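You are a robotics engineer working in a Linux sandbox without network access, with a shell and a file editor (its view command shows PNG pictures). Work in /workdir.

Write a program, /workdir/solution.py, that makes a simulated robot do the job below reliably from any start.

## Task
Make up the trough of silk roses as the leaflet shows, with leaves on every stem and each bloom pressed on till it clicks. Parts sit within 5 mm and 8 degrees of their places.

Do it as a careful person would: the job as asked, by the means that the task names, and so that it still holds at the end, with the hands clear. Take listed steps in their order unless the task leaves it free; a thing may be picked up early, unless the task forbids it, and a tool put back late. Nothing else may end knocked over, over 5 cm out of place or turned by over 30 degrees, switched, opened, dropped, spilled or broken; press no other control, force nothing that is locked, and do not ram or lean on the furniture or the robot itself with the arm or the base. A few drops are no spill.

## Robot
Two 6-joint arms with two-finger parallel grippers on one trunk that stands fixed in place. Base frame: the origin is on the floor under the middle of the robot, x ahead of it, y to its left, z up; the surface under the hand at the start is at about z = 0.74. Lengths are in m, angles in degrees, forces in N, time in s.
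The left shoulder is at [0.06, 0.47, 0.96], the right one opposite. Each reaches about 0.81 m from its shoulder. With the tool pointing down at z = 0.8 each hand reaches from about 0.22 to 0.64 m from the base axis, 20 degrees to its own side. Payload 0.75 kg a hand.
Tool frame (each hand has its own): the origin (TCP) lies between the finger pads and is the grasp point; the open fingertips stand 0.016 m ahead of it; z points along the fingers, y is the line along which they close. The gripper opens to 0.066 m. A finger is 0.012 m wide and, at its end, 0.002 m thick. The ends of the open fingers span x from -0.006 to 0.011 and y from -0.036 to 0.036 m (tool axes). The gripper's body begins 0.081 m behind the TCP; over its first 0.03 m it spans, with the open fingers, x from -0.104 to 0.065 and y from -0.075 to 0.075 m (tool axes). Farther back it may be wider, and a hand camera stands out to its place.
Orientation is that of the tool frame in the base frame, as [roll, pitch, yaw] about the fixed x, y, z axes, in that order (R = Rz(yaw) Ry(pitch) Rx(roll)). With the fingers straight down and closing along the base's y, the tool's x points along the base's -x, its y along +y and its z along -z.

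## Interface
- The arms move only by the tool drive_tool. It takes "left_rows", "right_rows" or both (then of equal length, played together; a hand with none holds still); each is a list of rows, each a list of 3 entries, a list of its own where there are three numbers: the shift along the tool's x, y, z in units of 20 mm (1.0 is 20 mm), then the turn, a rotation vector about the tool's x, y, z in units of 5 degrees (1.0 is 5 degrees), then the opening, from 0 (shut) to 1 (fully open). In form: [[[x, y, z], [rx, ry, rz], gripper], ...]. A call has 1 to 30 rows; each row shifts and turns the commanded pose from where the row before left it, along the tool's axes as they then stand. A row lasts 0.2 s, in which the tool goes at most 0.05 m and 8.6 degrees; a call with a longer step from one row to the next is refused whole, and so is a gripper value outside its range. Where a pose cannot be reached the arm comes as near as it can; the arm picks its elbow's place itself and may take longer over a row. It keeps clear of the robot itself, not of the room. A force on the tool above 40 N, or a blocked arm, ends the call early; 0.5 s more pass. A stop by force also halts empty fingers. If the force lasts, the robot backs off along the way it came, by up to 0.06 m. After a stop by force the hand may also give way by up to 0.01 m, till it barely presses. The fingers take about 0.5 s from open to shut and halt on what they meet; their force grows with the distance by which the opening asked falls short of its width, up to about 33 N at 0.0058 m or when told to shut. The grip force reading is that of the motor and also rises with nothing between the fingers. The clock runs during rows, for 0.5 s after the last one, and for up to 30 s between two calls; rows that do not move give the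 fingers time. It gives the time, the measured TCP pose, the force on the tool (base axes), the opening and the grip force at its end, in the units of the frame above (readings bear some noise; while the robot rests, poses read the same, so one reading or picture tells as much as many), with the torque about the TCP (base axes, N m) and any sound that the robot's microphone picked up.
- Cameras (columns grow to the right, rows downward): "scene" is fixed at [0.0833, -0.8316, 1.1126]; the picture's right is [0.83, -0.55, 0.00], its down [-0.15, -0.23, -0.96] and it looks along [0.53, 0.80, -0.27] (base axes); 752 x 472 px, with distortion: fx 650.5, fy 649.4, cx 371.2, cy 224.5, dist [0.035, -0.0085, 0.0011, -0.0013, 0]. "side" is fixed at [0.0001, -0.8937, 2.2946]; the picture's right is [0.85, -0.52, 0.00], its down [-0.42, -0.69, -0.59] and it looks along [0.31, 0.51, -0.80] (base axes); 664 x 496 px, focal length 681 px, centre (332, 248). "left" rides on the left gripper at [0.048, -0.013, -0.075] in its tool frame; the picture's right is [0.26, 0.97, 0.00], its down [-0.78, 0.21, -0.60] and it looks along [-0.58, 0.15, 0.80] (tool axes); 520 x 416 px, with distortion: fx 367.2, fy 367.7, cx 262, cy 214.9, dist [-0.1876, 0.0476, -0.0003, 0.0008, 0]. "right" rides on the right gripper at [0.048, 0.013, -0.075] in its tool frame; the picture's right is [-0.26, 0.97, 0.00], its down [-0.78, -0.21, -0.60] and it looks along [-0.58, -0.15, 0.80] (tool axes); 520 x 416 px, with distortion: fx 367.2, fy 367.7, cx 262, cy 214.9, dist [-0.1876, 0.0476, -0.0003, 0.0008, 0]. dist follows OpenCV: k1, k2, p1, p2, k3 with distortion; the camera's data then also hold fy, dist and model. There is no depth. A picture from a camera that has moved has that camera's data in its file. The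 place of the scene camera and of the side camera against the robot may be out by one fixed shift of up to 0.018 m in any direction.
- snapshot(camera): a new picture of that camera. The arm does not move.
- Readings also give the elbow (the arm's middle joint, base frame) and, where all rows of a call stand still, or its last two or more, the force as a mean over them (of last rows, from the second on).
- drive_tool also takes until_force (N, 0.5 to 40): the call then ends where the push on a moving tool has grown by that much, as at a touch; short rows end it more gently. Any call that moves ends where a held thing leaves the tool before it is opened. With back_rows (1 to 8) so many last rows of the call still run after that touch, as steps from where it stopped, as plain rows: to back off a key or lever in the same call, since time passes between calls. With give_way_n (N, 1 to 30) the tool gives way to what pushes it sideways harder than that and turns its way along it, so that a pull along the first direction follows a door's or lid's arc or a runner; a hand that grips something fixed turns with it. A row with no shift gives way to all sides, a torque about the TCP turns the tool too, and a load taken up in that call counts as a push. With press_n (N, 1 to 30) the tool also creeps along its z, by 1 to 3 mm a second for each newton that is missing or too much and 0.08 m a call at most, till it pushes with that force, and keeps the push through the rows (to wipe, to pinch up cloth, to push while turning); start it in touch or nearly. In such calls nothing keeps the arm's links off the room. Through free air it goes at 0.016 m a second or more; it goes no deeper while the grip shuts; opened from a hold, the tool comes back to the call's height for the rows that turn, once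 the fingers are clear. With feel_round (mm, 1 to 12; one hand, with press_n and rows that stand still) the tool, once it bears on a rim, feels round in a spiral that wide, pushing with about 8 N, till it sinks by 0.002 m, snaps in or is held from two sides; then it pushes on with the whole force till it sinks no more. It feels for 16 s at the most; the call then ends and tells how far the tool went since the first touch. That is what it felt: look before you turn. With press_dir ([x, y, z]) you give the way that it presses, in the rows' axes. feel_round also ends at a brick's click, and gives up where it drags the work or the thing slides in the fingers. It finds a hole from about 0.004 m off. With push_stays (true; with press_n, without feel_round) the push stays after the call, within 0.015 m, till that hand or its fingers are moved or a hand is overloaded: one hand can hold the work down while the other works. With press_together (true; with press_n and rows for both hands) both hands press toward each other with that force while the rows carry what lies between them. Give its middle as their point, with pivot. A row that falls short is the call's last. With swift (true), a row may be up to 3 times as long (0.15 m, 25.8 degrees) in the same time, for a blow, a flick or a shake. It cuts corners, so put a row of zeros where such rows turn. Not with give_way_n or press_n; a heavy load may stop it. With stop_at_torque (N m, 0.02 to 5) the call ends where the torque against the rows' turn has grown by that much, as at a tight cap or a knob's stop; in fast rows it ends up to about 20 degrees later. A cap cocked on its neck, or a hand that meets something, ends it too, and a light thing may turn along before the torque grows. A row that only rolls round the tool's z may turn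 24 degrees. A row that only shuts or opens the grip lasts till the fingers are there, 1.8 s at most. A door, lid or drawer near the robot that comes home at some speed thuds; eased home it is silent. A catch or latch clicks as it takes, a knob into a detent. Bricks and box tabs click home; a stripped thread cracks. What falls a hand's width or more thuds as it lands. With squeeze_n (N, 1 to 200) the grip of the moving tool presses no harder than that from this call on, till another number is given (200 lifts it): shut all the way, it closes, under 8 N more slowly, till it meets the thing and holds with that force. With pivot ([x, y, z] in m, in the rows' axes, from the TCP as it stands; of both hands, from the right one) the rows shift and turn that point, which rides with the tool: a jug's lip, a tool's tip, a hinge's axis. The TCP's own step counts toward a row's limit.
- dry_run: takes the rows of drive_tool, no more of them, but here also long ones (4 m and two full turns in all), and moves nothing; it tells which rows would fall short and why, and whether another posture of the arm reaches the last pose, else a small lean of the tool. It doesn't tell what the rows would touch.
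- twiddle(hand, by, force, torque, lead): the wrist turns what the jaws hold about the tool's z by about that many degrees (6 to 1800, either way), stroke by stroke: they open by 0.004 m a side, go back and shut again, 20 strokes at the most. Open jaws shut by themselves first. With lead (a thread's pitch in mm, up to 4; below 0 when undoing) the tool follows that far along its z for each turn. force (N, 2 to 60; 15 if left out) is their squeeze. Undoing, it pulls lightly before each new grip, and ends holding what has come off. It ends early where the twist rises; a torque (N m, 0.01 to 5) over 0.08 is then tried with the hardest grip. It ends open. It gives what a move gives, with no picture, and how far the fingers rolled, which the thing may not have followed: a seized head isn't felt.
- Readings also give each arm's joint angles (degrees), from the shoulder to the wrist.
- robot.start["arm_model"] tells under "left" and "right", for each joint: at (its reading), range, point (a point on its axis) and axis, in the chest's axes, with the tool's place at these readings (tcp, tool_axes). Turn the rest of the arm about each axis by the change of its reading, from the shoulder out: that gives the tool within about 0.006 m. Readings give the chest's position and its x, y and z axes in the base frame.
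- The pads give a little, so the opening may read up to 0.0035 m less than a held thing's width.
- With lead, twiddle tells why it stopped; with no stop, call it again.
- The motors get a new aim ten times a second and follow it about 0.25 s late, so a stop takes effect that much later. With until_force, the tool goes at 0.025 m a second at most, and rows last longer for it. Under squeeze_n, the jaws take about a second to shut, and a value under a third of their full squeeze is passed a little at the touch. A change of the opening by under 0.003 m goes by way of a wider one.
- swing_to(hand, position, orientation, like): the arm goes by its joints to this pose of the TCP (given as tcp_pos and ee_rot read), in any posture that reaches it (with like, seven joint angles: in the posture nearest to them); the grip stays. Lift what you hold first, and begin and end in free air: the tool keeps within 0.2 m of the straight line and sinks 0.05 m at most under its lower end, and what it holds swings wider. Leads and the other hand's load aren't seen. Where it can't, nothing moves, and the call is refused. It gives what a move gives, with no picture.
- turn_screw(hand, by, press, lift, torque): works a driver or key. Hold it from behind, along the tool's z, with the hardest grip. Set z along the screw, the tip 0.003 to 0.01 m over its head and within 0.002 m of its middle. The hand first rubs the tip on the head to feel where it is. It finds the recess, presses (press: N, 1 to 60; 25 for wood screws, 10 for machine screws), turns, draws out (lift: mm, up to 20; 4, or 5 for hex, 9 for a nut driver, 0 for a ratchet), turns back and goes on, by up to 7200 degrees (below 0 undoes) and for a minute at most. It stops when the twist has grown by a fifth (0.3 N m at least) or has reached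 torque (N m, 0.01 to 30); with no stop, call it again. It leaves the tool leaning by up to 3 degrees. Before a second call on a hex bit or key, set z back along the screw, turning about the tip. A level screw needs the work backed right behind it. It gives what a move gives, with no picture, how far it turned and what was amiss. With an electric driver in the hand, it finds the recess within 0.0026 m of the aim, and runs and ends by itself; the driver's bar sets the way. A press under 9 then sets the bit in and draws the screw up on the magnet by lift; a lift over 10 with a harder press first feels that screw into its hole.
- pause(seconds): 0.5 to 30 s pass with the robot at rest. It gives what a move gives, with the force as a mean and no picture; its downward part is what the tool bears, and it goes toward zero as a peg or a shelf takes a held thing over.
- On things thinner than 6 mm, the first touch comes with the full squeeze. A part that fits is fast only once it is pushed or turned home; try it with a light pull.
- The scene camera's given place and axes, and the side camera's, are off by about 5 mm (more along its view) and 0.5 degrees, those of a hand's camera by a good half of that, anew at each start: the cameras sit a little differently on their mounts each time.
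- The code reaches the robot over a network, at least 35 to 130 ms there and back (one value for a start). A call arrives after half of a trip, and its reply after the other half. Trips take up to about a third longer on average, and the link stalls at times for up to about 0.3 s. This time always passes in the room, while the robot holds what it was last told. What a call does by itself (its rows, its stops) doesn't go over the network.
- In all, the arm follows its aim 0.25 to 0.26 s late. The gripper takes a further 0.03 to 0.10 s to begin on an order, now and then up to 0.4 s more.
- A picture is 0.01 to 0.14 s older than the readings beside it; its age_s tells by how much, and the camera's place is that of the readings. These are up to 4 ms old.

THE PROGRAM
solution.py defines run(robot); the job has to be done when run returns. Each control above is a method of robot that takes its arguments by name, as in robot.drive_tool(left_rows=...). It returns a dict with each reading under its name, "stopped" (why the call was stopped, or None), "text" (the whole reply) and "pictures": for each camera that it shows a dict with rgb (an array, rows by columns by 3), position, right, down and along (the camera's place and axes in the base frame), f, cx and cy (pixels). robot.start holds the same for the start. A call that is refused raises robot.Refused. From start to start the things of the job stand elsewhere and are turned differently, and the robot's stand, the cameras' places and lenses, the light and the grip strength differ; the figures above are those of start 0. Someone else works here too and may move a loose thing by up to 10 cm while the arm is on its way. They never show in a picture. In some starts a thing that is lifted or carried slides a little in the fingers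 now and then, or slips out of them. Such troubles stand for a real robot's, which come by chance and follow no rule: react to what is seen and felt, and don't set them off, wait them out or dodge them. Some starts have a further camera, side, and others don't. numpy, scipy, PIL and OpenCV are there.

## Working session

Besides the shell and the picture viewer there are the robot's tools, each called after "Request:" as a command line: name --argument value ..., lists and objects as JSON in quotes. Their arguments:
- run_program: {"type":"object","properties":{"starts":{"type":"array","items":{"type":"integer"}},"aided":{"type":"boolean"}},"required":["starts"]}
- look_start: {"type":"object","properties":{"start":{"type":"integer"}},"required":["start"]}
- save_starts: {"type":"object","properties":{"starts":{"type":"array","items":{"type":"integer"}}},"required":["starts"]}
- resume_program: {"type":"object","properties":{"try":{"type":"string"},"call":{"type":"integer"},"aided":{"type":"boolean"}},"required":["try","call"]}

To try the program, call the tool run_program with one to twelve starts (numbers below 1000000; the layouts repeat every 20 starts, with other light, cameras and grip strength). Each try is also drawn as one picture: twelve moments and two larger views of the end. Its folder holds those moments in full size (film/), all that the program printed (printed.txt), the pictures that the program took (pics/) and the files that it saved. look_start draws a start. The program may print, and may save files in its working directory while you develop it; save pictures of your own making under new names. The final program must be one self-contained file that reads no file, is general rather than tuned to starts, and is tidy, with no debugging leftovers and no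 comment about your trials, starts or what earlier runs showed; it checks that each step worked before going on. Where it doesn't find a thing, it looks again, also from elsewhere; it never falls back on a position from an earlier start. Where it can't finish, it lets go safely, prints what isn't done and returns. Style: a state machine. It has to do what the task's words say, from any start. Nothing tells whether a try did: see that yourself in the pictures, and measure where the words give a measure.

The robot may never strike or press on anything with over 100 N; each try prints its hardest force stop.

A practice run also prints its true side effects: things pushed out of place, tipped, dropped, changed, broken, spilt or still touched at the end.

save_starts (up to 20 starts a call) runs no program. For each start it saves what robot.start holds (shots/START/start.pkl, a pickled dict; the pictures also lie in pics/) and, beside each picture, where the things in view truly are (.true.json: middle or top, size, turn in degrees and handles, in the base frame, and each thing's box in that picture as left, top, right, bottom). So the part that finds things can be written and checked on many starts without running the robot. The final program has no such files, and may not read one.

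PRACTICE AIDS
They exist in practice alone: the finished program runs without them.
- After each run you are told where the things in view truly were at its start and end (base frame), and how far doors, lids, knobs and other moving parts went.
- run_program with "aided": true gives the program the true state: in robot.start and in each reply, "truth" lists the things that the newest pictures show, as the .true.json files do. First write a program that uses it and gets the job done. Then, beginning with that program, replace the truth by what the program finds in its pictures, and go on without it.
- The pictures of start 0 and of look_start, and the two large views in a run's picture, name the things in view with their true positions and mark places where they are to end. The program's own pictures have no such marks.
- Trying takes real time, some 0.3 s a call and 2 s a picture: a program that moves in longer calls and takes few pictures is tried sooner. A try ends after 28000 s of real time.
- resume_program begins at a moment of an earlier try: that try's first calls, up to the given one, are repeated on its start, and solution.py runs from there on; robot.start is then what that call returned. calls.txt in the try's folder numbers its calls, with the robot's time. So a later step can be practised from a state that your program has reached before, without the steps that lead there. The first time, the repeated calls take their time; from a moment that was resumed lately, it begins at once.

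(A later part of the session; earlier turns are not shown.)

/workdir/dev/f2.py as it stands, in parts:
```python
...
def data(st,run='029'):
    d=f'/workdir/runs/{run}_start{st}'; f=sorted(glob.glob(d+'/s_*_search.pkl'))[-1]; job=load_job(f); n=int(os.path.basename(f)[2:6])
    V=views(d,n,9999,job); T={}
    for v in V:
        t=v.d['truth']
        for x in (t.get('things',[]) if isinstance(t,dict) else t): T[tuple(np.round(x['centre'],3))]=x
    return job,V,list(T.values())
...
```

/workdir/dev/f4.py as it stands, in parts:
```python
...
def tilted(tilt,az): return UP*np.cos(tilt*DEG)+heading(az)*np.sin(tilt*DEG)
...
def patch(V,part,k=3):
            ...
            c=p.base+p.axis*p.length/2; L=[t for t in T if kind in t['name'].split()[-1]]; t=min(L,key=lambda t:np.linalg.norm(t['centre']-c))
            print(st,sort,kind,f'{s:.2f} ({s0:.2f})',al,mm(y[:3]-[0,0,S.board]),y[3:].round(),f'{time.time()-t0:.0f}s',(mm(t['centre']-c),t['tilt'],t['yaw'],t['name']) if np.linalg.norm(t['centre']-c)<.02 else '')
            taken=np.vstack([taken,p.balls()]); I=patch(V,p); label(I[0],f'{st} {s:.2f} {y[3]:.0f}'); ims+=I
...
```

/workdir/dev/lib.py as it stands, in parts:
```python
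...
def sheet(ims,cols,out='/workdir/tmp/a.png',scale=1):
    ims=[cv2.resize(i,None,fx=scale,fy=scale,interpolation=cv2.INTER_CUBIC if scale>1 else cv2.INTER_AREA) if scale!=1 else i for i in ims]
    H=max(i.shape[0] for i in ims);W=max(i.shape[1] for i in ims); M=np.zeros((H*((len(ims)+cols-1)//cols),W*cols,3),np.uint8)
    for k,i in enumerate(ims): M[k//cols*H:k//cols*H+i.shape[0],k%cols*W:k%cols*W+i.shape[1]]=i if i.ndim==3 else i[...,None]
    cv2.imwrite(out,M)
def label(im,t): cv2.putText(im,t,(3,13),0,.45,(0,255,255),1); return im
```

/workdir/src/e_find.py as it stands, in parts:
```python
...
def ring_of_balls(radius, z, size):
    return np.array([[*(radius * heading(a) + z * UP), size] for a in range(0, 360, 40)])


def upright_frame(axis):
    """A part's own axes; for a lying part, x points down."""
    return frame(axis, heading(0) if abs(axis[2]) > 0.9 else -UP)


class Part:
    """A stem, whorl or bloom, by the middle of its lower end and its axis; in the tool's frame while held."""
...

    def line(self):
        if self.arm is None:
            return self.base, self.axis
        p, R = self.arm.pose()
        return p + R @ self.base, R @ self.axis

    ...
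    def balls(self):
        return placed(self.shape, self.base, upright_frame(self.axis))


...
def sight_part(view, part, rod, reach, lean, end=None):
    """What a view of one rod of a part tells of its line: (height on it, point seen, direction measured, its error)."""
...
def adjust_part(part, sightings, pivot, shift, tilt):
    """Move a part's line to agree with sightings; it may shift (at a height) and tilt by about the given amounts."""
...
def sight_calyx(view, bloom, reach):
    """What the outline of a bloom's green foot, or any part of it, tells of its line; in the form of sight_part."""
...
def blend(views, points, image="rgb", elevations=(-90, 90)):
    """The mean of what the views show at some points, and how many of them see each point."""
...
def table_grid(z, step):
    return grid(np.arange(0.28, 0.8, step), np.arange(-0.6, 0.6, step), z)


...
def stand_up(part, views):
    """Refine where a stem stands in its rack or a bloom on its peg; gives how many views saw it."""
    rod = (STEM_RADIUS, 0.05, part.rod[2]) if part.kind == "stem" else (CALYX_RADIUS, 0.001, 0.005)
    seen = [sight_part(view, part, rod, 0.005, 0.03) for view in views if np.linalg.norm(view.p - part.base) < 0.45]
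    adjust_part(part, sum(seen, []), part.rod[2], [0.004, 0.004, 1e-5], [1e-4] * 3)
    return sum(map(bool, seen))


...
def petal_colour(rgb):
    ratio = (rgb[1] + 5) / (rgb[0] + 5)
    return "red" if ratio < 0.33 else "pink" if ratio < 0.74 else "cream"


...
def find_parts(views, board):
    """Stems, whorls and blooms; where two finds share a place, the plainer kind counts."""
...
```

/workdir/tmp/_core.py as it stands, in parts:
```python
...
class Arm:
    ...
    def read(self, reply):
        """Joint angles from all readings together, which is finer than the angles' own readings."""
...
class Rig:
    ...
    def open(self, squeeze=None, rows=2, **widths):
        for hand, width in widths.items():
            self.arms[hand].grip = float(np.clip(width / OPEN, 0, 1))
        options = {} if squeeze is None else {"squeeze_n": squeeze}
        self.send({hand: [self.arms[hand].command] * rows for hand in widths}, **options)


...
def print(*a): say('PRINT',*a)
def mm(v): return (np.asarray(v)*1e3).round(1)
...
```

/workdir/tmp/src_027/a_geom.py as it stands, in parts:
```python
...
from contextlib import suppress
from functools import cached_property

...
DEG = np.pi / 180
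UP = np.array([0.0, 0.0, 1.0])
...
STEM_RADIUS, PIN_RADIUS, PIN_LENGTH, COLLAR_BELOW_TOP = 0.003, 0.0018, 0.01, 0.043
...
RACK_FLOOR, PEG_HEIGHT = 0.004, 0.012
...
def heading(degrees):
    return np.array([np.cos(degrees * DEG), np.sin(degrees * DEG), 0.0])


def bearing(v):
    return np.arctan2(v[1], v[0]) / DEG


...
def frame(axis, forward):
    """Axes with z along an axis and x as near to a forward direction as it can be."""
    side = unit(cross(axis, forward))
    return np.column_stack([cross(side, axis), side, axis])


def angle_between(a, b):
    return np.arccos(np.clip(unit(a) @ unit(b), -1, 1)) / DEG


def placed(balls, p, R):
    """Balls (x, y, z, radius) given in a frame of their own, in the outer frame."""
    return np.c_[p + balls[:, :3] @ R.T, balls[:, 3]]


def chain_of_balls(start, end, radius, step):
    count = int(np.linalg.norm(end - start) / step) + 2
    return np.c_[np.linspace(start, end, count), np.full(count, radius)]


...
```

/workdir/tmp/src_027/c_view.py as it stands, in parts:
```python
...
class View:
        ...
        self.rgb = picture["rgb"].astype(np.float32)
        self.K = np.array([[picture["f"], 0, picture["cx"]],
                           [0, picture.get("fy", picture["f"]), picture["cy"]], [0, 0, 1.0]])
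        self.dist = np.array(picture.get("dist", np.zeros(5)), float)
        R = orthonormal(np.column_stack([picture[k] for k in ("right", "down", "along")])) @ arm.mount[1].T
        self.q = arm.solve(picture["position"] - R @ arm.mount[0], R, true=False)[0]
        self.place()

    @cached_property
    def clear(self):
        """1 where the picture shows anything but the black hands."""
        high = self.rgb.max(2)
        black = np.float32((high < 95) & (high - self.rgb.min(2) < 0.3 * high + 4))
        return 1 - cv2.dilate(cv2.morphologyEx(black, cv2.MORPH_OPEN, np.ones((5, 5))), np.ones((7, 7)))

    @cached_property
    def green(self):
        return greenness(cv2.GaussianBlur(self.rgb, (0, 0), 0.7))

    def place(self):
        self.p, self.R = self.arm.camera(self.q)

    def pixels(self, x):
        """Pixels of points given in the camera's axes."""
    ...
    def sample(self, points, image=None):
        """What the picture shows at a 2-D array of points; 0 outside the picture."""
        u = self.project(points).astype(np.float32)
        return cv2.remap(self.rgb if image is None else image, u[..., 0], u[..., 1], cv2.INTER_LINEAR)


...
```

View /workdir/tmp/a.png

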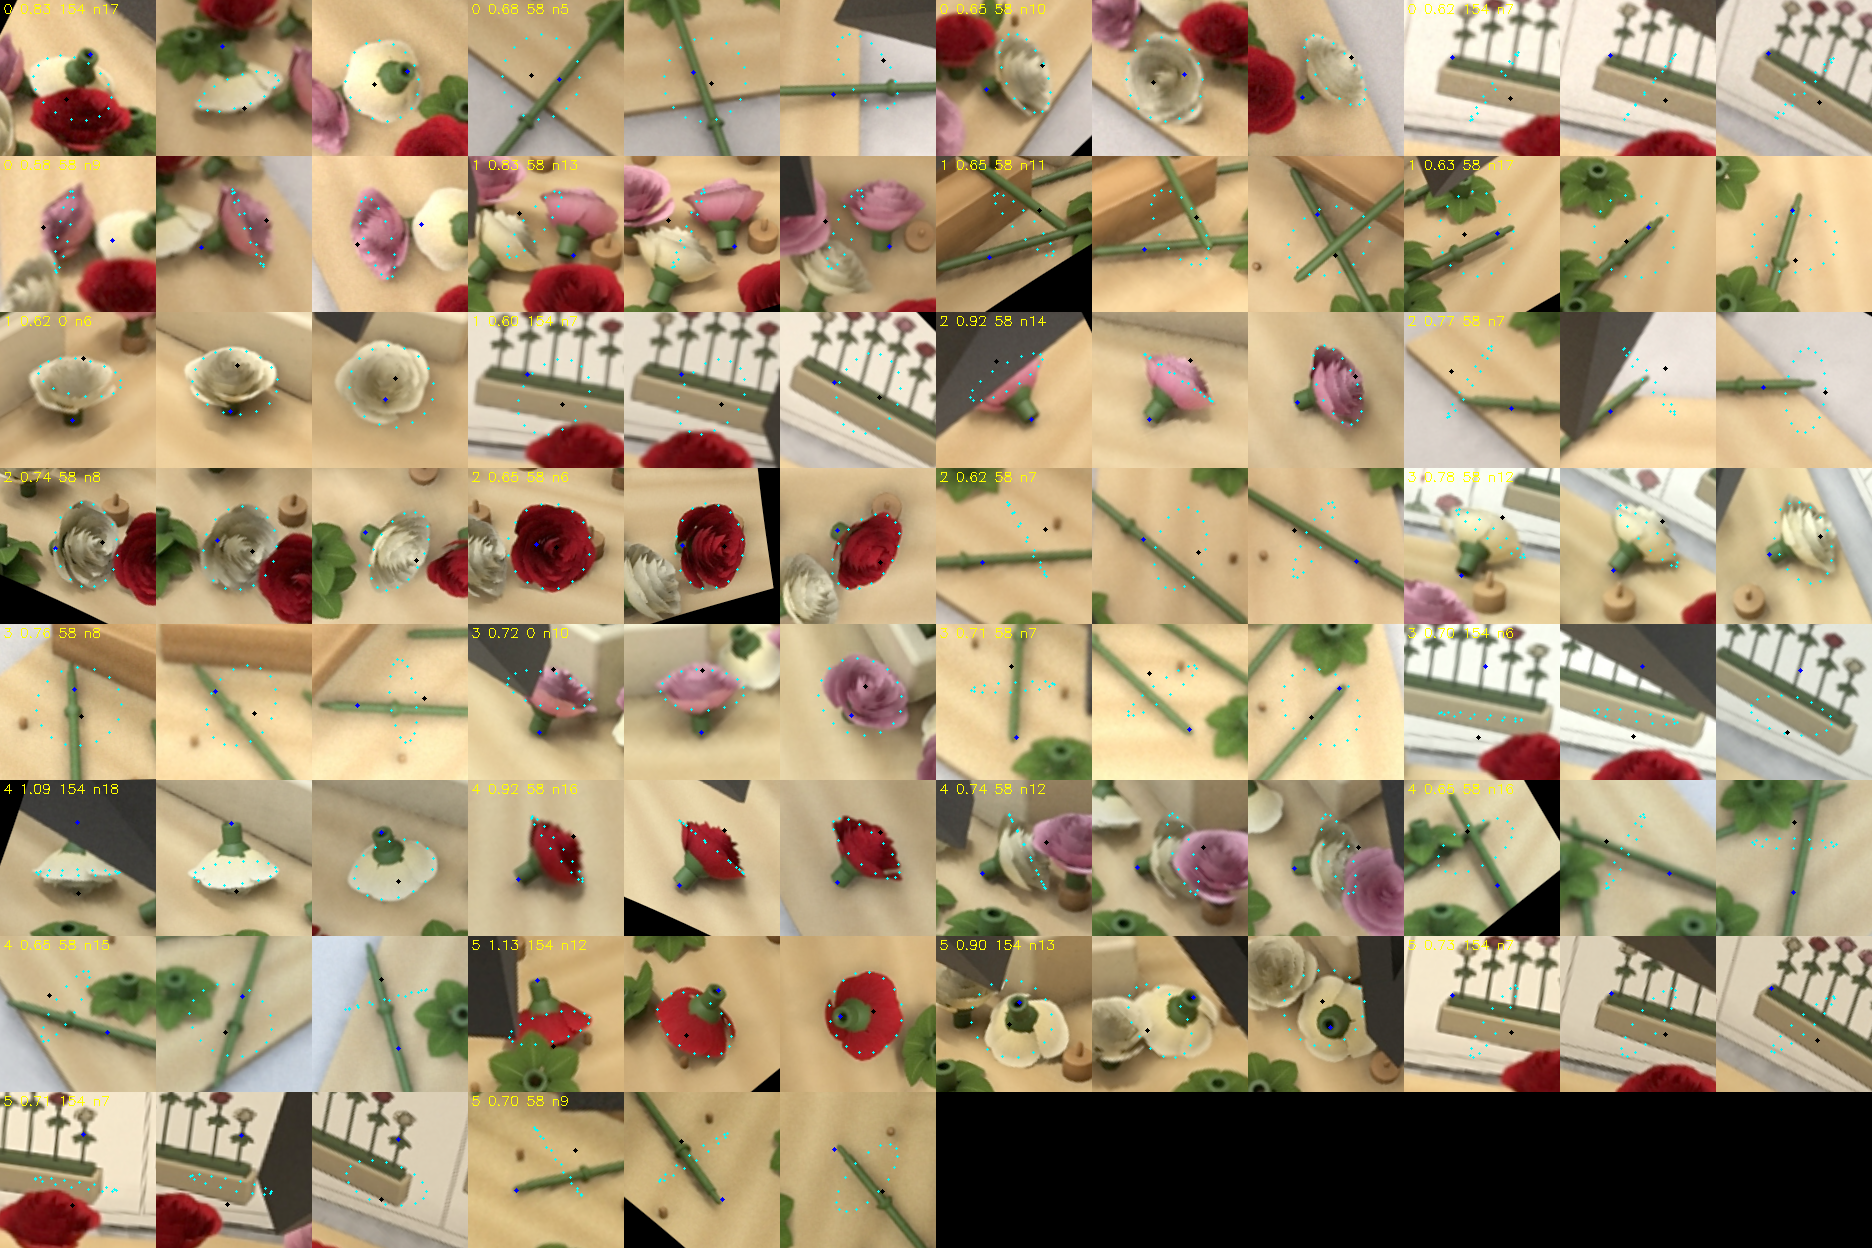

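```bash
cd /workdir && python - <<'EOF'
p='src/a_geom.py'; s=open(p).read()
s=s.replace('''def bearing(v):''','''def tilted(tilt, azimuth):
    return UP * np.cos(tilt * DEG) + heading(azimuth) * np.sin(tilt * DEG)


def bearing(v):''')
open(p,'w').write(s)

p='src/c_view.py'; s=open(p).read()
s=s.replace('''    def place(self):''','''    @cached_property
    def petal(self):
        """1 where anything but green stands out from what is around it, as petals do."""
        around = cv2.medianBlur(self.rgb.astype(np.uint8), 101).astype(np.float32)
        contrast = np.abs(np.log((cv2.GaussianBlur(self.rgb, (0, 0), 1) + 10) / (around + 10))).max(2)
        return np.minimum(contrast / 0.2, 1) * (1 - self.green)

    def place(self):''')
open(p,'w').write(s)

p='src/e_find.py'; s=open(p).read()
s=s.replace('''    return frame(axis, heading(0) if abs(axis[2]) > 0.9 else -UP)''','''    return frame(axis, heading(0) if abs(axis[2]) > 0.95 else -UP)''')
s=s.replace('''    def line(self):
        if self.arm is None:''','''    @property
    def fallen(self):
        return self.line()[1][2] < 0.95

    def line(self):
        if self.arm is None:''')
s+='''

# ---------------------------------------------------------------- finding a part that has been dropped

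# How a part can come to rest: its tilt, and the height of its base over the board (the table is lower).
RESTS = {"stem": ((90, 0.004), (90, -0.005), (90, 0.039)),
         "whorl": ((0, 0), (0, -0.009), (140, 0.017)),
         "bloom": ((0, 0), (0, PEG_HEIGHT), (58, 0.005), (58, -0.004), (154, 0.038))}


def marks(part):
    """For each look, points (x, y, z, weight) of a part that have it, and points beside it that haven't."""
    def rings(*specs):
        return np.vstack([ring_of_balls(radius, z, weight / 9) for radius, z, weight in specs])

    if part.kind == "whorl":
        return {"green": rings((0.019, 0.004, 0.8), (0.003, 0.016, 0.2), (0.031, 0.004, -0.8))}
    if part.kind == "bloom":
        return {"green": rings((0.002, 0.002, 0.3), (0.002, 0.008, 0.3), (0.006, 0.014, 0.3), (0.011, 0.003, -1), (0, -0.006, -0.2)),
                "petal": rings((0.017, 0.029, 0.8), (0.033, 0.029, -0.5))}
    top, collar = part.length, COLLAR_BELOW_TOP + 0.002
    shaft = [[0, y, z, weight / 24] for z in np.linspace(0.003, top - 0.005, 24) for y, weight in ((0, 1), (-0.008, -0.5), (0.008, -0.5))]
    collars = [[0, y, z, weight] for y in (-0.0045, 0.0045) for z, weight in ((top - collar, 0.1), (collar, -0.1))]
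    return {"green": np.array(shaft + collars + [[0, 0, -0.006, -0.1], [0, 0, top + 0.006, -0.1]])}


def trace_fallen(part, views):
    """Refine where a fallen part lies; gives how many views saw it."""
    views = [view for view in views if np.linalg.norm(view.p - part.base) < 0.5]
    if part.kind == "whorl":
        return sum(view.sample(part.balls()[None, :, :3], view.green).mean() > 0.5 for view in views)
    for reach in (0.007, 0.003):
        if part.kind == "stem":
            seen = [sight_part(view, part, part.rod, reach, 12 * reach, "base") for view in views]
            adjust_part(part, sum(seen, []), part.length / 2, [0.004, 0.004, 0.001], [0.05] * 3)
        else:
            seen = [sight_calyx(view, part, reach) for view in views]
            adjust_part(part, sum(seen, []), 0.007, [0.003, 0.003, 0.001], [0.15, 0.15, 1e-4])
    return sum(map(bool, seen))


def find_dropped(views, kind, sort, board, known):
    """The resting place, between the known things or before them, in which a part best matches all views; or None."""
    step, rise, part = 0.0025, 0.004, Part(kind, sort, None)
    cells, looks, least = table_grid(board, step), marks(part), 0.5
    free = np.array([(cdist(row[:, :2], known[:, :2]) - known[:, 3]).min(1) > 0.003 for row in cells])
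    free &= cells[..., 0] < known[:, 0].max() + 0.05

    @cache
    def layer(look, level, counts_for):
        if counts_for:
            return layer(look, level, False) * free
        mean, count = blend(views, cells + level * rise * UP, look, (15, 90))
        return mean * np.minimum(count / 5, 1)

    for tilt, height in RESTS[kind]:
        for azimuth in range(0, 360, 3 if kind == "stem" else 12) if tilt else [0]:
            R = upright_frame(tilted(tilt, azimuth))
            score = sum(weight * np.roll(layer(look, round(z / rise), weight > 0), (-round(x / step), -round(y / step)), (0, 1))
                        for look, points in looks.items() for x, y, z, weight in placed(points, height * UP, R))
            if score.max() > least:
                least = score.max()
                part.base, part.axis = cells[np.unravel_index(score.argmax(), score.shape)] + height * UP, R[:, 2]
    if part.base is None:
        return None
    if part.fallen:
        trace_fallen(part, views)
    elif kind == "bloom":
        stand_up(part, views)
    if kind == "bloom":
        part.sort = petal_colour(np.median(blend(views, part.balls()[None, :10, :3], elevations=(15, 90))[0][0], 0))
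    return part
'''
open(p,'w').write(s)
p='src/a_geom.py'; s=open(p).read()
s=s.replace("from functools import cached_property","from functools import cache, cached_property")
open(p,'w').write(s)
EOF
python --version; cd dev; cat > f6.py <<'EOF'
from f2 import *
from f4 import patch
ims=[]
for st in map(int,sys.argv[2:]):
    job,V,T=data(st); S=job.scene; taken=S.balls()
    print('ordinary',[(p.sort,mm(p.base[:2]).round().tolist()) for p in find_parts(V,S.board) if min(np.linalg.norm(p.base-o.base) for o in S.parts)>.004])
    if sys.argv[1]=='b':
        for t in T:
            if 'whorl' in t['name']: taken=np.vstack([taken,[*t['centre'],.026]])
            if 'stem' == t['name'][-4:] and t['tilt']>80:
                a=heading(t['yaw']+90)*t['size'][2]/2; taken=np.vstack([taken,chain_of_balls(t['centre']-a,t['centre']+a,.012,.01)])
    for kind,sort in [('stem','long'),('stem','medium'),('stem','short')]+[('bloom','red')]*5:
        if kind[0] not in sys.argv[1]: continue
        t0=time.time(); p=find_dropped(V,kind,sort,S.board,taken)
        if p is None: print(st,kind,None); break
        c=p.base+p.axis*p.length/2; L=[t for t in T if kind in t['name'].split()[-1]]; t=min(L,key=lambda t:np.linalg.norm(t['centre']-c))
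        print(st,p,mm(p.base-[0,0,S.board]),round(angle_between(p.axis,UP)),round(bearing(p.axis)%360),f'{time.time()-t0:.0f}s',(mm(t['centre']-c).tolist(),t['tilt'],t['yaw'],t['name']) if np.linalg.norm(t['centre']-c)<.02 else '')
        taken=np.vstack([taken,p.balls()]); I=patch(V,p); label(I[0],f'{st} {p}'); ims+=I
sheet(ims,12,out=f'/workdir/tmp/a{sys.argv[2]}.png')
EOF
(python f6.py b 0 1 2 > ../tmp/o0.txt &  python f6.py b 3 4 5 > ../tmp/o3.txt; wait); cat ../tmp/o0.txt ../tmp/o3.txt; python -c "
import cv2,numpy as np
cv2.imwrite('/workdir/tmp/a.png',np.vstack([cv2.imread(f'/workdir/tmp/a{k}.png') for k in (0,3)]))"
```

```text
Python 3.13.15
ordinary [('leaf', [481.0, -158.0]), ('cream', [416.0, -150.0])]
0 cream bloom [ 471.2 -121.5   36.9] 153 115 17s ([-1.3, 0.1, 0.5], 154, -120.0, 'cream rose bloom')
0 cream bloom [ 422.4 -158.6    4.7] 58 189 16s 
0 pink bloom [448.7 -97.6   4.3] 61 167 16s 
0 cream bloom [351.3 315.3  -6.1] 58 328 16s 
0 cream bloom [ 719.2 -239.5   39.9] 150 39 14s 
ordinary [('leaf', [485.0, 143.0]), ('leaf', [396.0, -154.0]), ('leaf', [466.0, -247.0]), ('leaf', [494.0, 229.0]), ('pink', [532.0, -293.0])]
1 pink bloom [ 526.1 -290.2    4.7] 58 7 15s 
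1 cream bloom [ 518.1 -132.1   -1.8] 58 231 14s ([5.8, 5.7, 12.0], 0, -127.0, 'cream rose bloom')
1 red bloom [ 472.5 -317.5    0. ] 0 0 12s ([0.5, 1.5, 0.6], 0, -30.0, 'red rose bloom')
1 cream bloom [630.  422.5  -4. ] 58 36 13s 
1 bloom None
ordinary [('leaf', [425.0, 150.0]), ('leaf', [375.0, 282.0]), ('leaf', [454.0, -221.0]), ('cream', [377.0, 113.0])]
2 pink bloom [466.8 -30.4   5.1] 58 324 18s 
2 cream bloom [ 483.1 -237.9    5. ] 58 283 14s 
2 red bloom [ 526.1 -281.2    5.2] 58 224 14s ([0.5, -0.8, -1.0], 59, 179.0, 'red rose bloom')
2 cream bloom [ 509.2 -172.4    0. ] 0 68 15s ([0.8, 0.4, 0.5], 0, -115.0, 'cream rose bloom')
2 cream bloom [ 723.  -245.7   36.7] 152 265 12s 
ordinary [('leaf', [423.0, -137.0]), ('leaf', [419.0, 293.0]), ('leaf', [456.0, 212.0]), ('leaf', [451.0, -237.0]), ('cream', [652.0, -209.0])]
3 cream bloom [ 640.5 -209.8    5.9] 58 2 16s ([1.0, -1.7, -1.6], 58, -118.0, 'cream rose bloom')
3 cream bloom [ 558.8 -196.7   37.9] 153 319 15s 
3 pink bloom [ 509.8 -170.6    3. ] 58 39 16s 
3 red bloom [ 506.9 -287.5    0. ] 0 77 15s ([2.1, 1.5, 0.5], 0, 22.0, 'red rose bloom')
3 bloom None
ordinary [('leaf', [460.0, -182.0]), ('leaf', [448.0, 186.0]), ('leaf', [492.0, 109.0]), ('leaf', [479.0, -237.0]), ('pink', [428.0, -96.0])]
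4 cream bloom [ 512.  -127.6   37. ] 154 230 17s ([-3.3, -5.5, 0.5], 154, -4.0, 'cream rose bloom')
4 red bloom [419.3 -98.1   4.6] 58 15 14s ([-2.2, -5.4, 0.6], 58, -159.0, 'red rose bloom')
4 cream bloom [ 518.8 -188.2    0.7] 59 187 12s 
4 pink bloom [ 561.5 -288.7    1.3] 59 296 14s 
4 bloom None
ordinary [('leaf', [440.0, 131.0]), ('leaf', [401.0, 258.0]), ('leaf', [466.0, -206.0])]
5 red bloom [ 467.  -291.7   37.2] 153 181 17s ([-0.7, -0.2, 0.1], 154, -57.0, 'red rose bloom')
5 cream bloom [ 516.8 -203.3   38.1] 154 70 13s 
5 pink bloom [ 451.1 -108.     0. ] 0 14 12s 
5 cream bloom [ 506.2 -155.2    0.6] 59 32 15s ([-10.1, -8.1, 9.9], 0, -113.0, 'cream rose bloom')
5 bloom None
```

View /workdir/tmp/a.png

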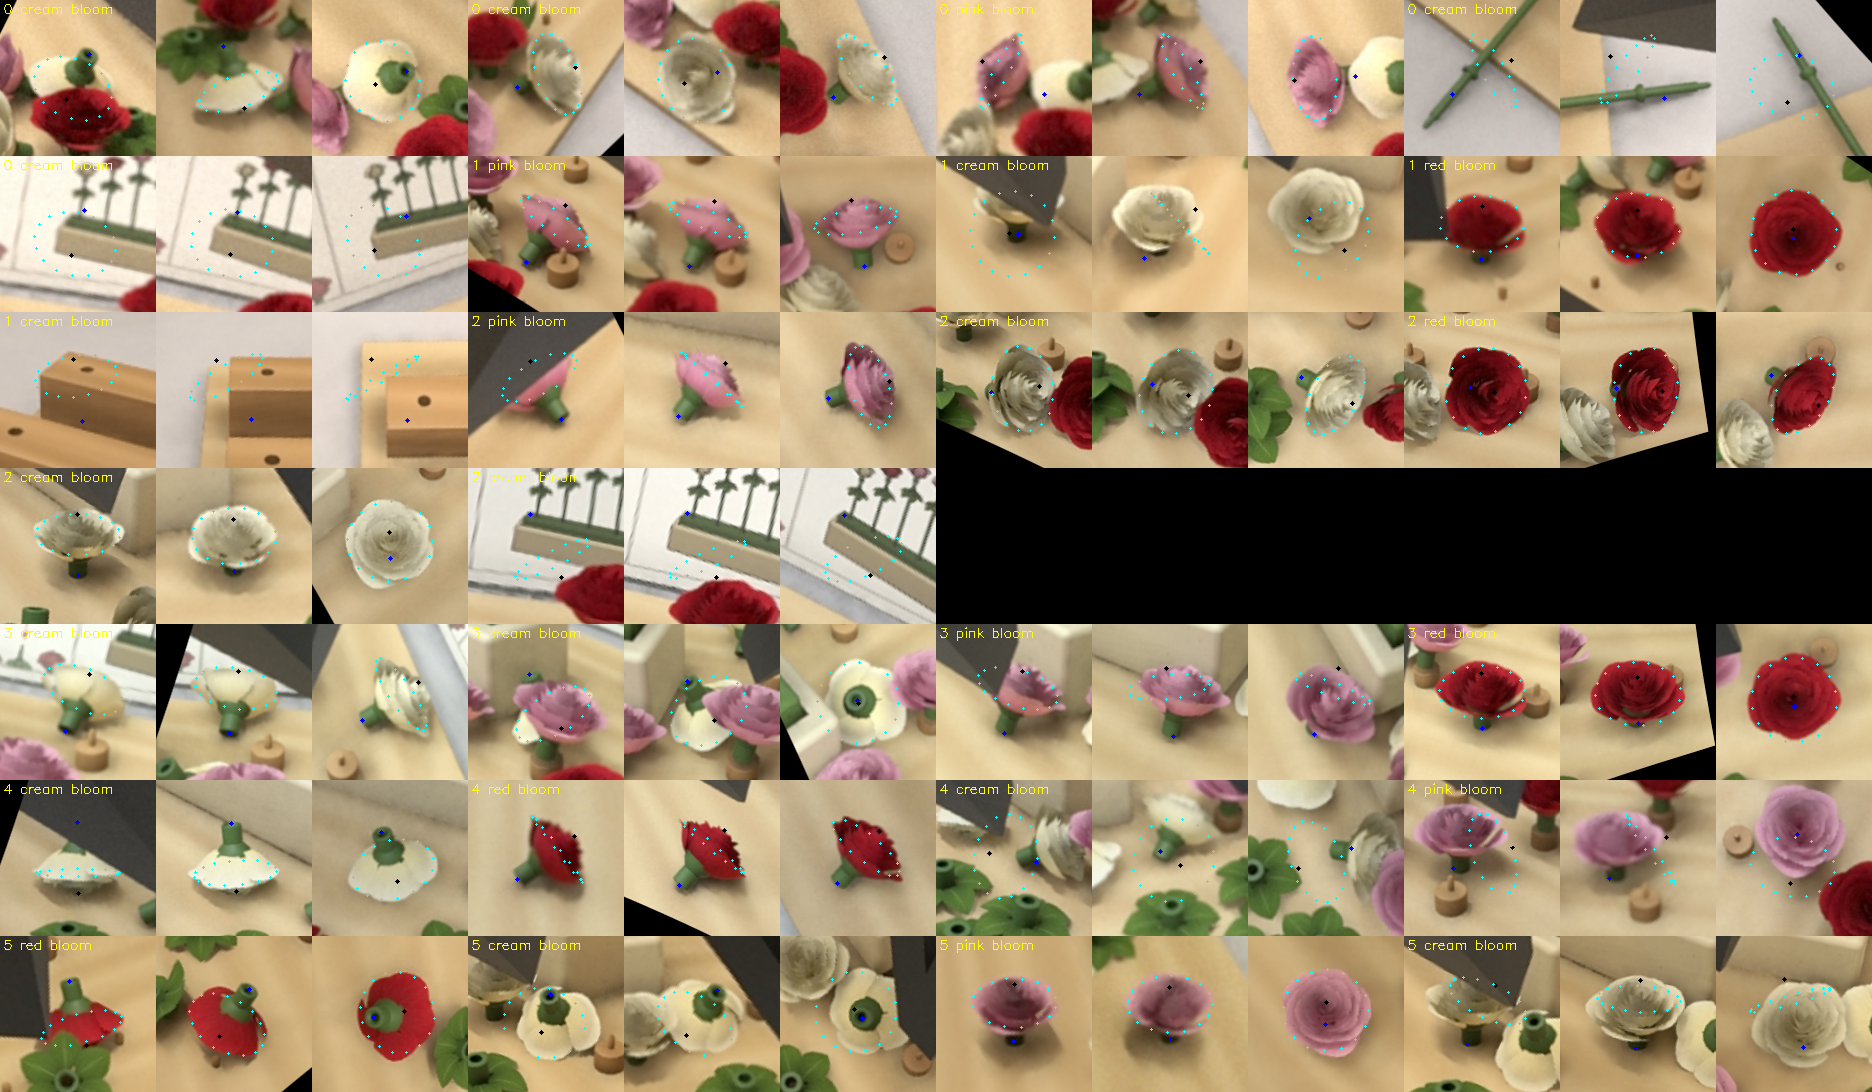

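```bash
cd /workdir && python - <<'EOF'
p='src/e_find.py'; s=open(p).read()
old=s[s.index("    @cache\n    def layer"):s.index("            if score.max() > least:")]
new='''    @cache
    def layer(look, level, steepest, counts_for):
        if counts_for:
            return layer(look, level, steepest, False) * free
        mean, count = blend(views, cells + level * rise * UP, look, (15, steepest))
        return mean * np.minimum(count / 5, 1)

    for tilt, height in RESTS[kind]:
        steepest = {"green": 42 if (kind, tilt) == ("bloom", 0) else 90, "petal": 90}    # petals hide an upright calyx
        for azimuth in range(0, 360, 3 if kind == "stem" else 12) if tilt else [0]:
            R = upright_frame(tilted(tilt, azimuth))
            score = sum(weight * np.roll(layer(look, round(z / rise), steepest[look], weight > 0),
                                         (-round(x / step), -round(y / step)), (0, 1))
                        for look, points in looks.items() for x, y, z, weight in placed(points, height * UP, R))
'''
s=s.replace(old,new).replace("known[:, 0].max() + 0.05","known[:, 0].max() + 0.04")
open(p,'w').write(s)
EOF
cd dev; sed -i 's/a=heading(t\[.yaw.\]+90)\*t\[.size.\]\[2\]\/2; taken=np.vstack(\[taken,chain_of_balls(t\[.centre.\]-a,t\[.centre.\]+a,.012,.01)\])/a=heading(t["yaw"]+90)*t["size"][2]\/2; B=chain_of_balls(t["centre"]-a,t["centre"]+a,.012,.01); taken=np.vstack([taken,B[B[:,0]<.64]])/; s/^    print(.ordinary.*//; s/\[(.bloom.,.red.)\]\*5/[("bloom","red")]*4/' f6.py
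(python f6.py b 0 1 2 > ../tmp/o0.txt &  python f6.py b 3 4 5 > ../tmp/o3.txt; wait); cat ../tmp/o0.txt ../tmp/o3.txt; python -c "
import cv2,numpy as np
cv2.imwrite('/workdir/tmp/a.png',np.vstack([cv2.imread(f'/workdir/tmp/a{k}.png') for k in (0,3)]))"
```

```text
0 cream bloom [ 471.2 -121.5   36.9] 153 115 26s ([-1.3, 0.1, 0.5], 154, -120.0, 'cream rose bloom')
0 cream bloom [ 422.4 -158.6    4.7] 58 189 24s 
0 pink bloom [448.7 -97.6   4.3] 61 167 25s 
0 cream bloom [351.3 315.3  -6.1] 58 328 23s 
1 pink bloom [ 526.1 -290.2    4.7] 58 7 26s 
1 cream bloom [ 511.8 -140.7    0. ] 0 345 19s ([1.2, 0.7, 0.6], 0, -127.0, 'cream rose bloom')
1 red bloom [ 470. -315.    0.] 0 0 21s ([3.0, -1.0, 0.6], 0, -30.0, 'red rose bloom')
1 cream bloom [630.  422.5  -4. ] 58 36 24s 
2 pink bloom [466.8 -30.4   5.1] 58 324 18s 
2 cream bloom [ 483.1 -237.9    5. ] 58 283 14s 
2 cream bloom [ 509.2 -172.4    0. ] 0 68 14s ([0.8, 0.4, 0.5], 0, -115.0, 'cream rose bloom')
2 red bloom [ 526.1 -281.2    5.2] 58 224 13s ([0.5, -0.8, -1.0], 59, 179.0, 'red rose bloom')
3 cream bloom [ 640.5 -209.8    5.9] 58 2 24s ([1.0, -1.7, -1.6], 58, -118.0, 'cream rose bloom')
3 cream bloom [ 558.8 -196.7   37.9] 153 319 23s 
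3 pink bloom [ 512.7 -168.1    0. ] 0 354 22s 
3 pink bloom [ 490.  -294.1   37.1] 154 331 23s ([11.1, 12.4, 2.3], 0, 22.0, 'red rose bloom')
4 cream bloom [ 512.  -127.6   37. ] 154 230 28s ([-3.3, -5.5, 0.5], 154, -4.0, 'cream rose bloom')
4 red bloom [419.3 -98.1   4.6] 58 15 22s ([-2.2, -5.4, 0.6], 58, -159.0, 'red rose bloom')
4 cream bloom [ 518.8 -188.2    0.7] 59 187 23s 
4 pink bloom [ 564.6 -291.4    0. ] 0 222 23s 
5 red bloom [ 467.  -291.7   37.2] 153 181 18s ([-0.7, -0.2, 0.1], 154, -57.0, 'red rose bloom')
5 cream bloom [ 516.8 -203.3   38.1] 154 70 14s 
5 pink bloom [ 451.1 -108.     0. ] 0 14 15s 
5 cream bloom [ 509.7 -153.6    0. ] 0 84 15s ([1.3, -0.4, 0.5], 0, -113.0, 'cream rose bloom')
```

View /workdir/tmp/a.png

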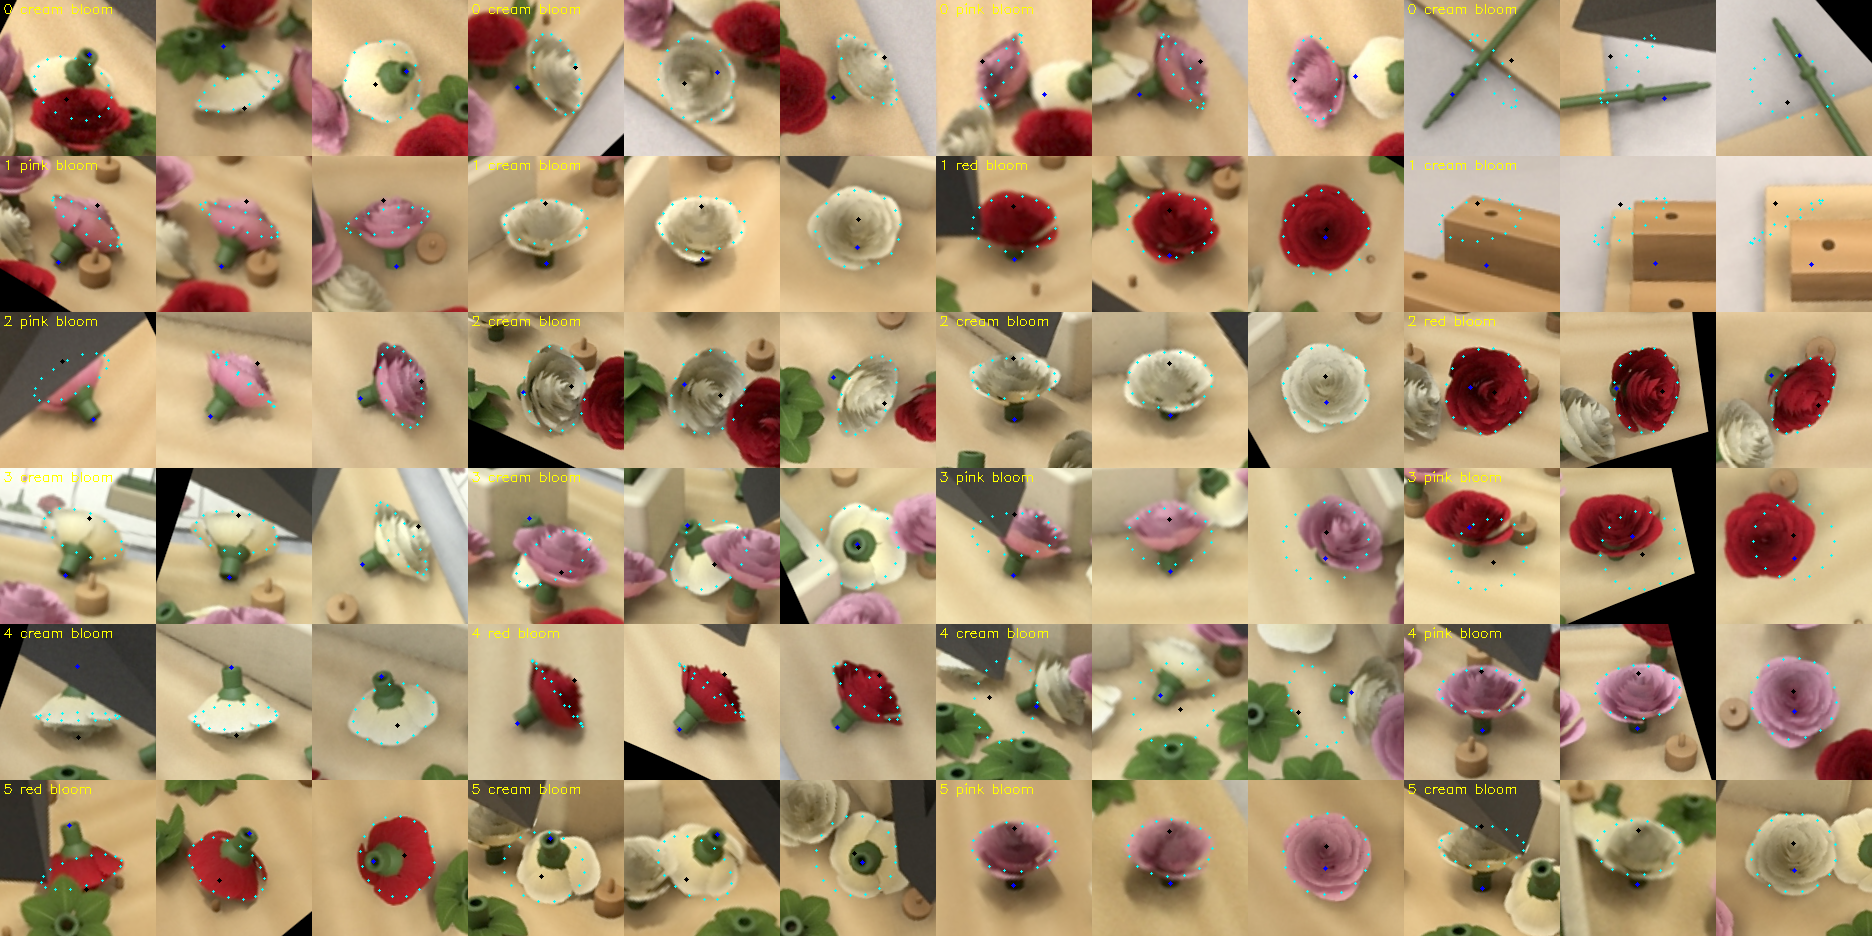

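```bash
cd /workdir && python - <<'EOF'
p='src/e_find.py'; s=open(p).read()
old=s[s.index("def find_dropped("):]
new='''def find_dropped(views, kind, sort, board, known):
    """The resting place, among the known things or before them, in which a part best matches all views; or None."""
    step, rise, part = 0.0025, 0.004, Part(kind, sort, None)
    cells, looks, best = table_grid(board, step), marks(part), 0.05 if kind == "bloom" else 0.45
    free = np.array([(cdist(row[:, :2], known[:, :2]) - known[:, 3]).min(1) > 0.003 for row in cells])
    free &= cells[..., 0] < known[:, 0].max() + 0.04

    @cache
    def layer(look, level, steepest):
        mean, count = blend(views, cells + level * rise * UP, look, (15, steepest))
        return mean * np.minimum(count / 5, 1)

    def match(look, points, steepest):
        return np.maximum(sum(weight * np.roll(layer(look, round(z / rise), steepest) * (free | (weight < 0)),
                                               (-round(x / step), -round(y / step)), (0, 1))
                              for x, y, z, weight in points), 0)

    for tilt, height in RESTS[kind]:
        steepest = {"green": 42 if (kind, tilt) == ("bloom", 0) else 90, "petal": 90}    # petals hide an upright calyx
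        for azimuth in range(0, 360, 3 if kind == "stem" else 12) if tilt else [0]:
            R = upright_frame(tilted(tilt, azimuth))
            score = np.prod([match(look, placed(points, height * UP, R), steepest[look]) for look, points in looks.items()], 0)
            if score.max() > best:
                best = score.max()
                part.base, part.axis = cells[np.unravel_index(score.argmax(), score.shape)] + height * UP, R[:, 2]
    part.score = best
    if part.base is None:
        return None
    if part.fallen:
        trace_fallen(part, views)
    elif kind == "bloom":
        stand_up(part, views)
    if kind == "bloom":
        part.sort = petal_colour(np.median(blend(views, part.balls()[None, :10, :3], elevations=(15, 90))[0][0], 0))
    return part
'''
s=s.replace(old,new)
open(p,'w').write(s)
EOF
cd dev; sed -i 's/print(st,p,mm/print(st,p,round(p.score,3),mm/; s/\[("bloom","red")\]\*4/[("bloom","red")]*5/' f6.py
(python f6.py b 0 1 2 > ../tmp/o0.txt &  python f6.py b 3 4 5 > ../tmp/o3.txt; wait); cat ../tmp/o0.txt ../tmp/o3.txt | cut -c1-130
```

```text
0 cream bloom 0.157 [ 471.2 -121.5   36.9] 153 115 25s ([-1.3, 0.1, 0.5], 154, -120.0, 'cream rose bloom')
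0 cream bloom 0.098 [ 422.4 -158.6    4.7] 58 189 25s 
0 cream bloom 0.078 [351.3 315.3  -6.1] 58 328 24s 
0 cream bloom 0.059 [670.5 194.5  -0.1] 60 256 23s 
0 bloom None
1 pink bloom 0.188 [ 526.1 -290.2    4.7] 58 7 19s 
1 cream bloom 0.118 [ 511.8 -140.7    0. ] 0 345 17s ([1.2, 0.7, 0.6], 0, -127.0, 'cream rose bloom')
1 bloom None
2 pink bloom 0.228 [466.8 -30.4   5.1] 58 324 24s 
2 cream bloom 0.145 [ 483.1 -237.9    5. ] 58 283 18s 
2 cream bloom 0.115 [ 509.2 -172.4    0. ] 0 68 18s ([0.8, 0.4, 0.5], 0, -115.0, 'cream rose bloom')
2 red bloom 0.079 [ 526.1 -281.1    5.2] 58 224 19s ([0.4, -0.8, -1.0], 59, 179.0, 'red rose bloom')
2 bloom None
3 cream bloom 0.148 [ 640.5 -209.8    5.9] 58 2 22s ([1.0, -1.7, -1.6], 58, -118.0, 'cream rose bloom')
3 pink bloom 0.12 [ 512.3 -168.1    0. ] 0 335 25s 
3 cream bloom 0.117 [ 558.8 -196.7   37.9] 153 319 26s 
3 bloom None
4 cream bloom 0.271 [ 512.  -127.6   37. ] 154 230 22s ([-3.3, -5.5, 0.5], 154, -4.0, 'cream rose bloom')
4 red bloom 0.212 [419.3 -98.1   4.6] 58 15 20s ([-2.2, -5.4, 0.6], 58, -159.0, 'red rose bloom')
4 cream bloom 0.141 [ 518.8 -188.2    0.7] 59 187 21s 
4 pink bloom 0.124 [ 564.6 -291.4    0. ] 0 222 23s 
4 bloom None
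5 red bloom 0.321 [ 467.  -291.7   37.2] 153 181 22s ([-0.7, -0.2, 0.1], 154, -57.0, 'red rose bloom')
5 cream bloom 0.165 [ 516.2 -203.6   36.9] 154 35 20s 
5 cream bloom 0.115 [ 509.7 -153.6    0. ] 0 84 19s ([1.3, -0.4, 0.5], 0, -113.0, 'cream rose bloom')
5 pink bloom 0.085 [ 451. -108.    0.] 0 161 17s 
5 bloom None
```

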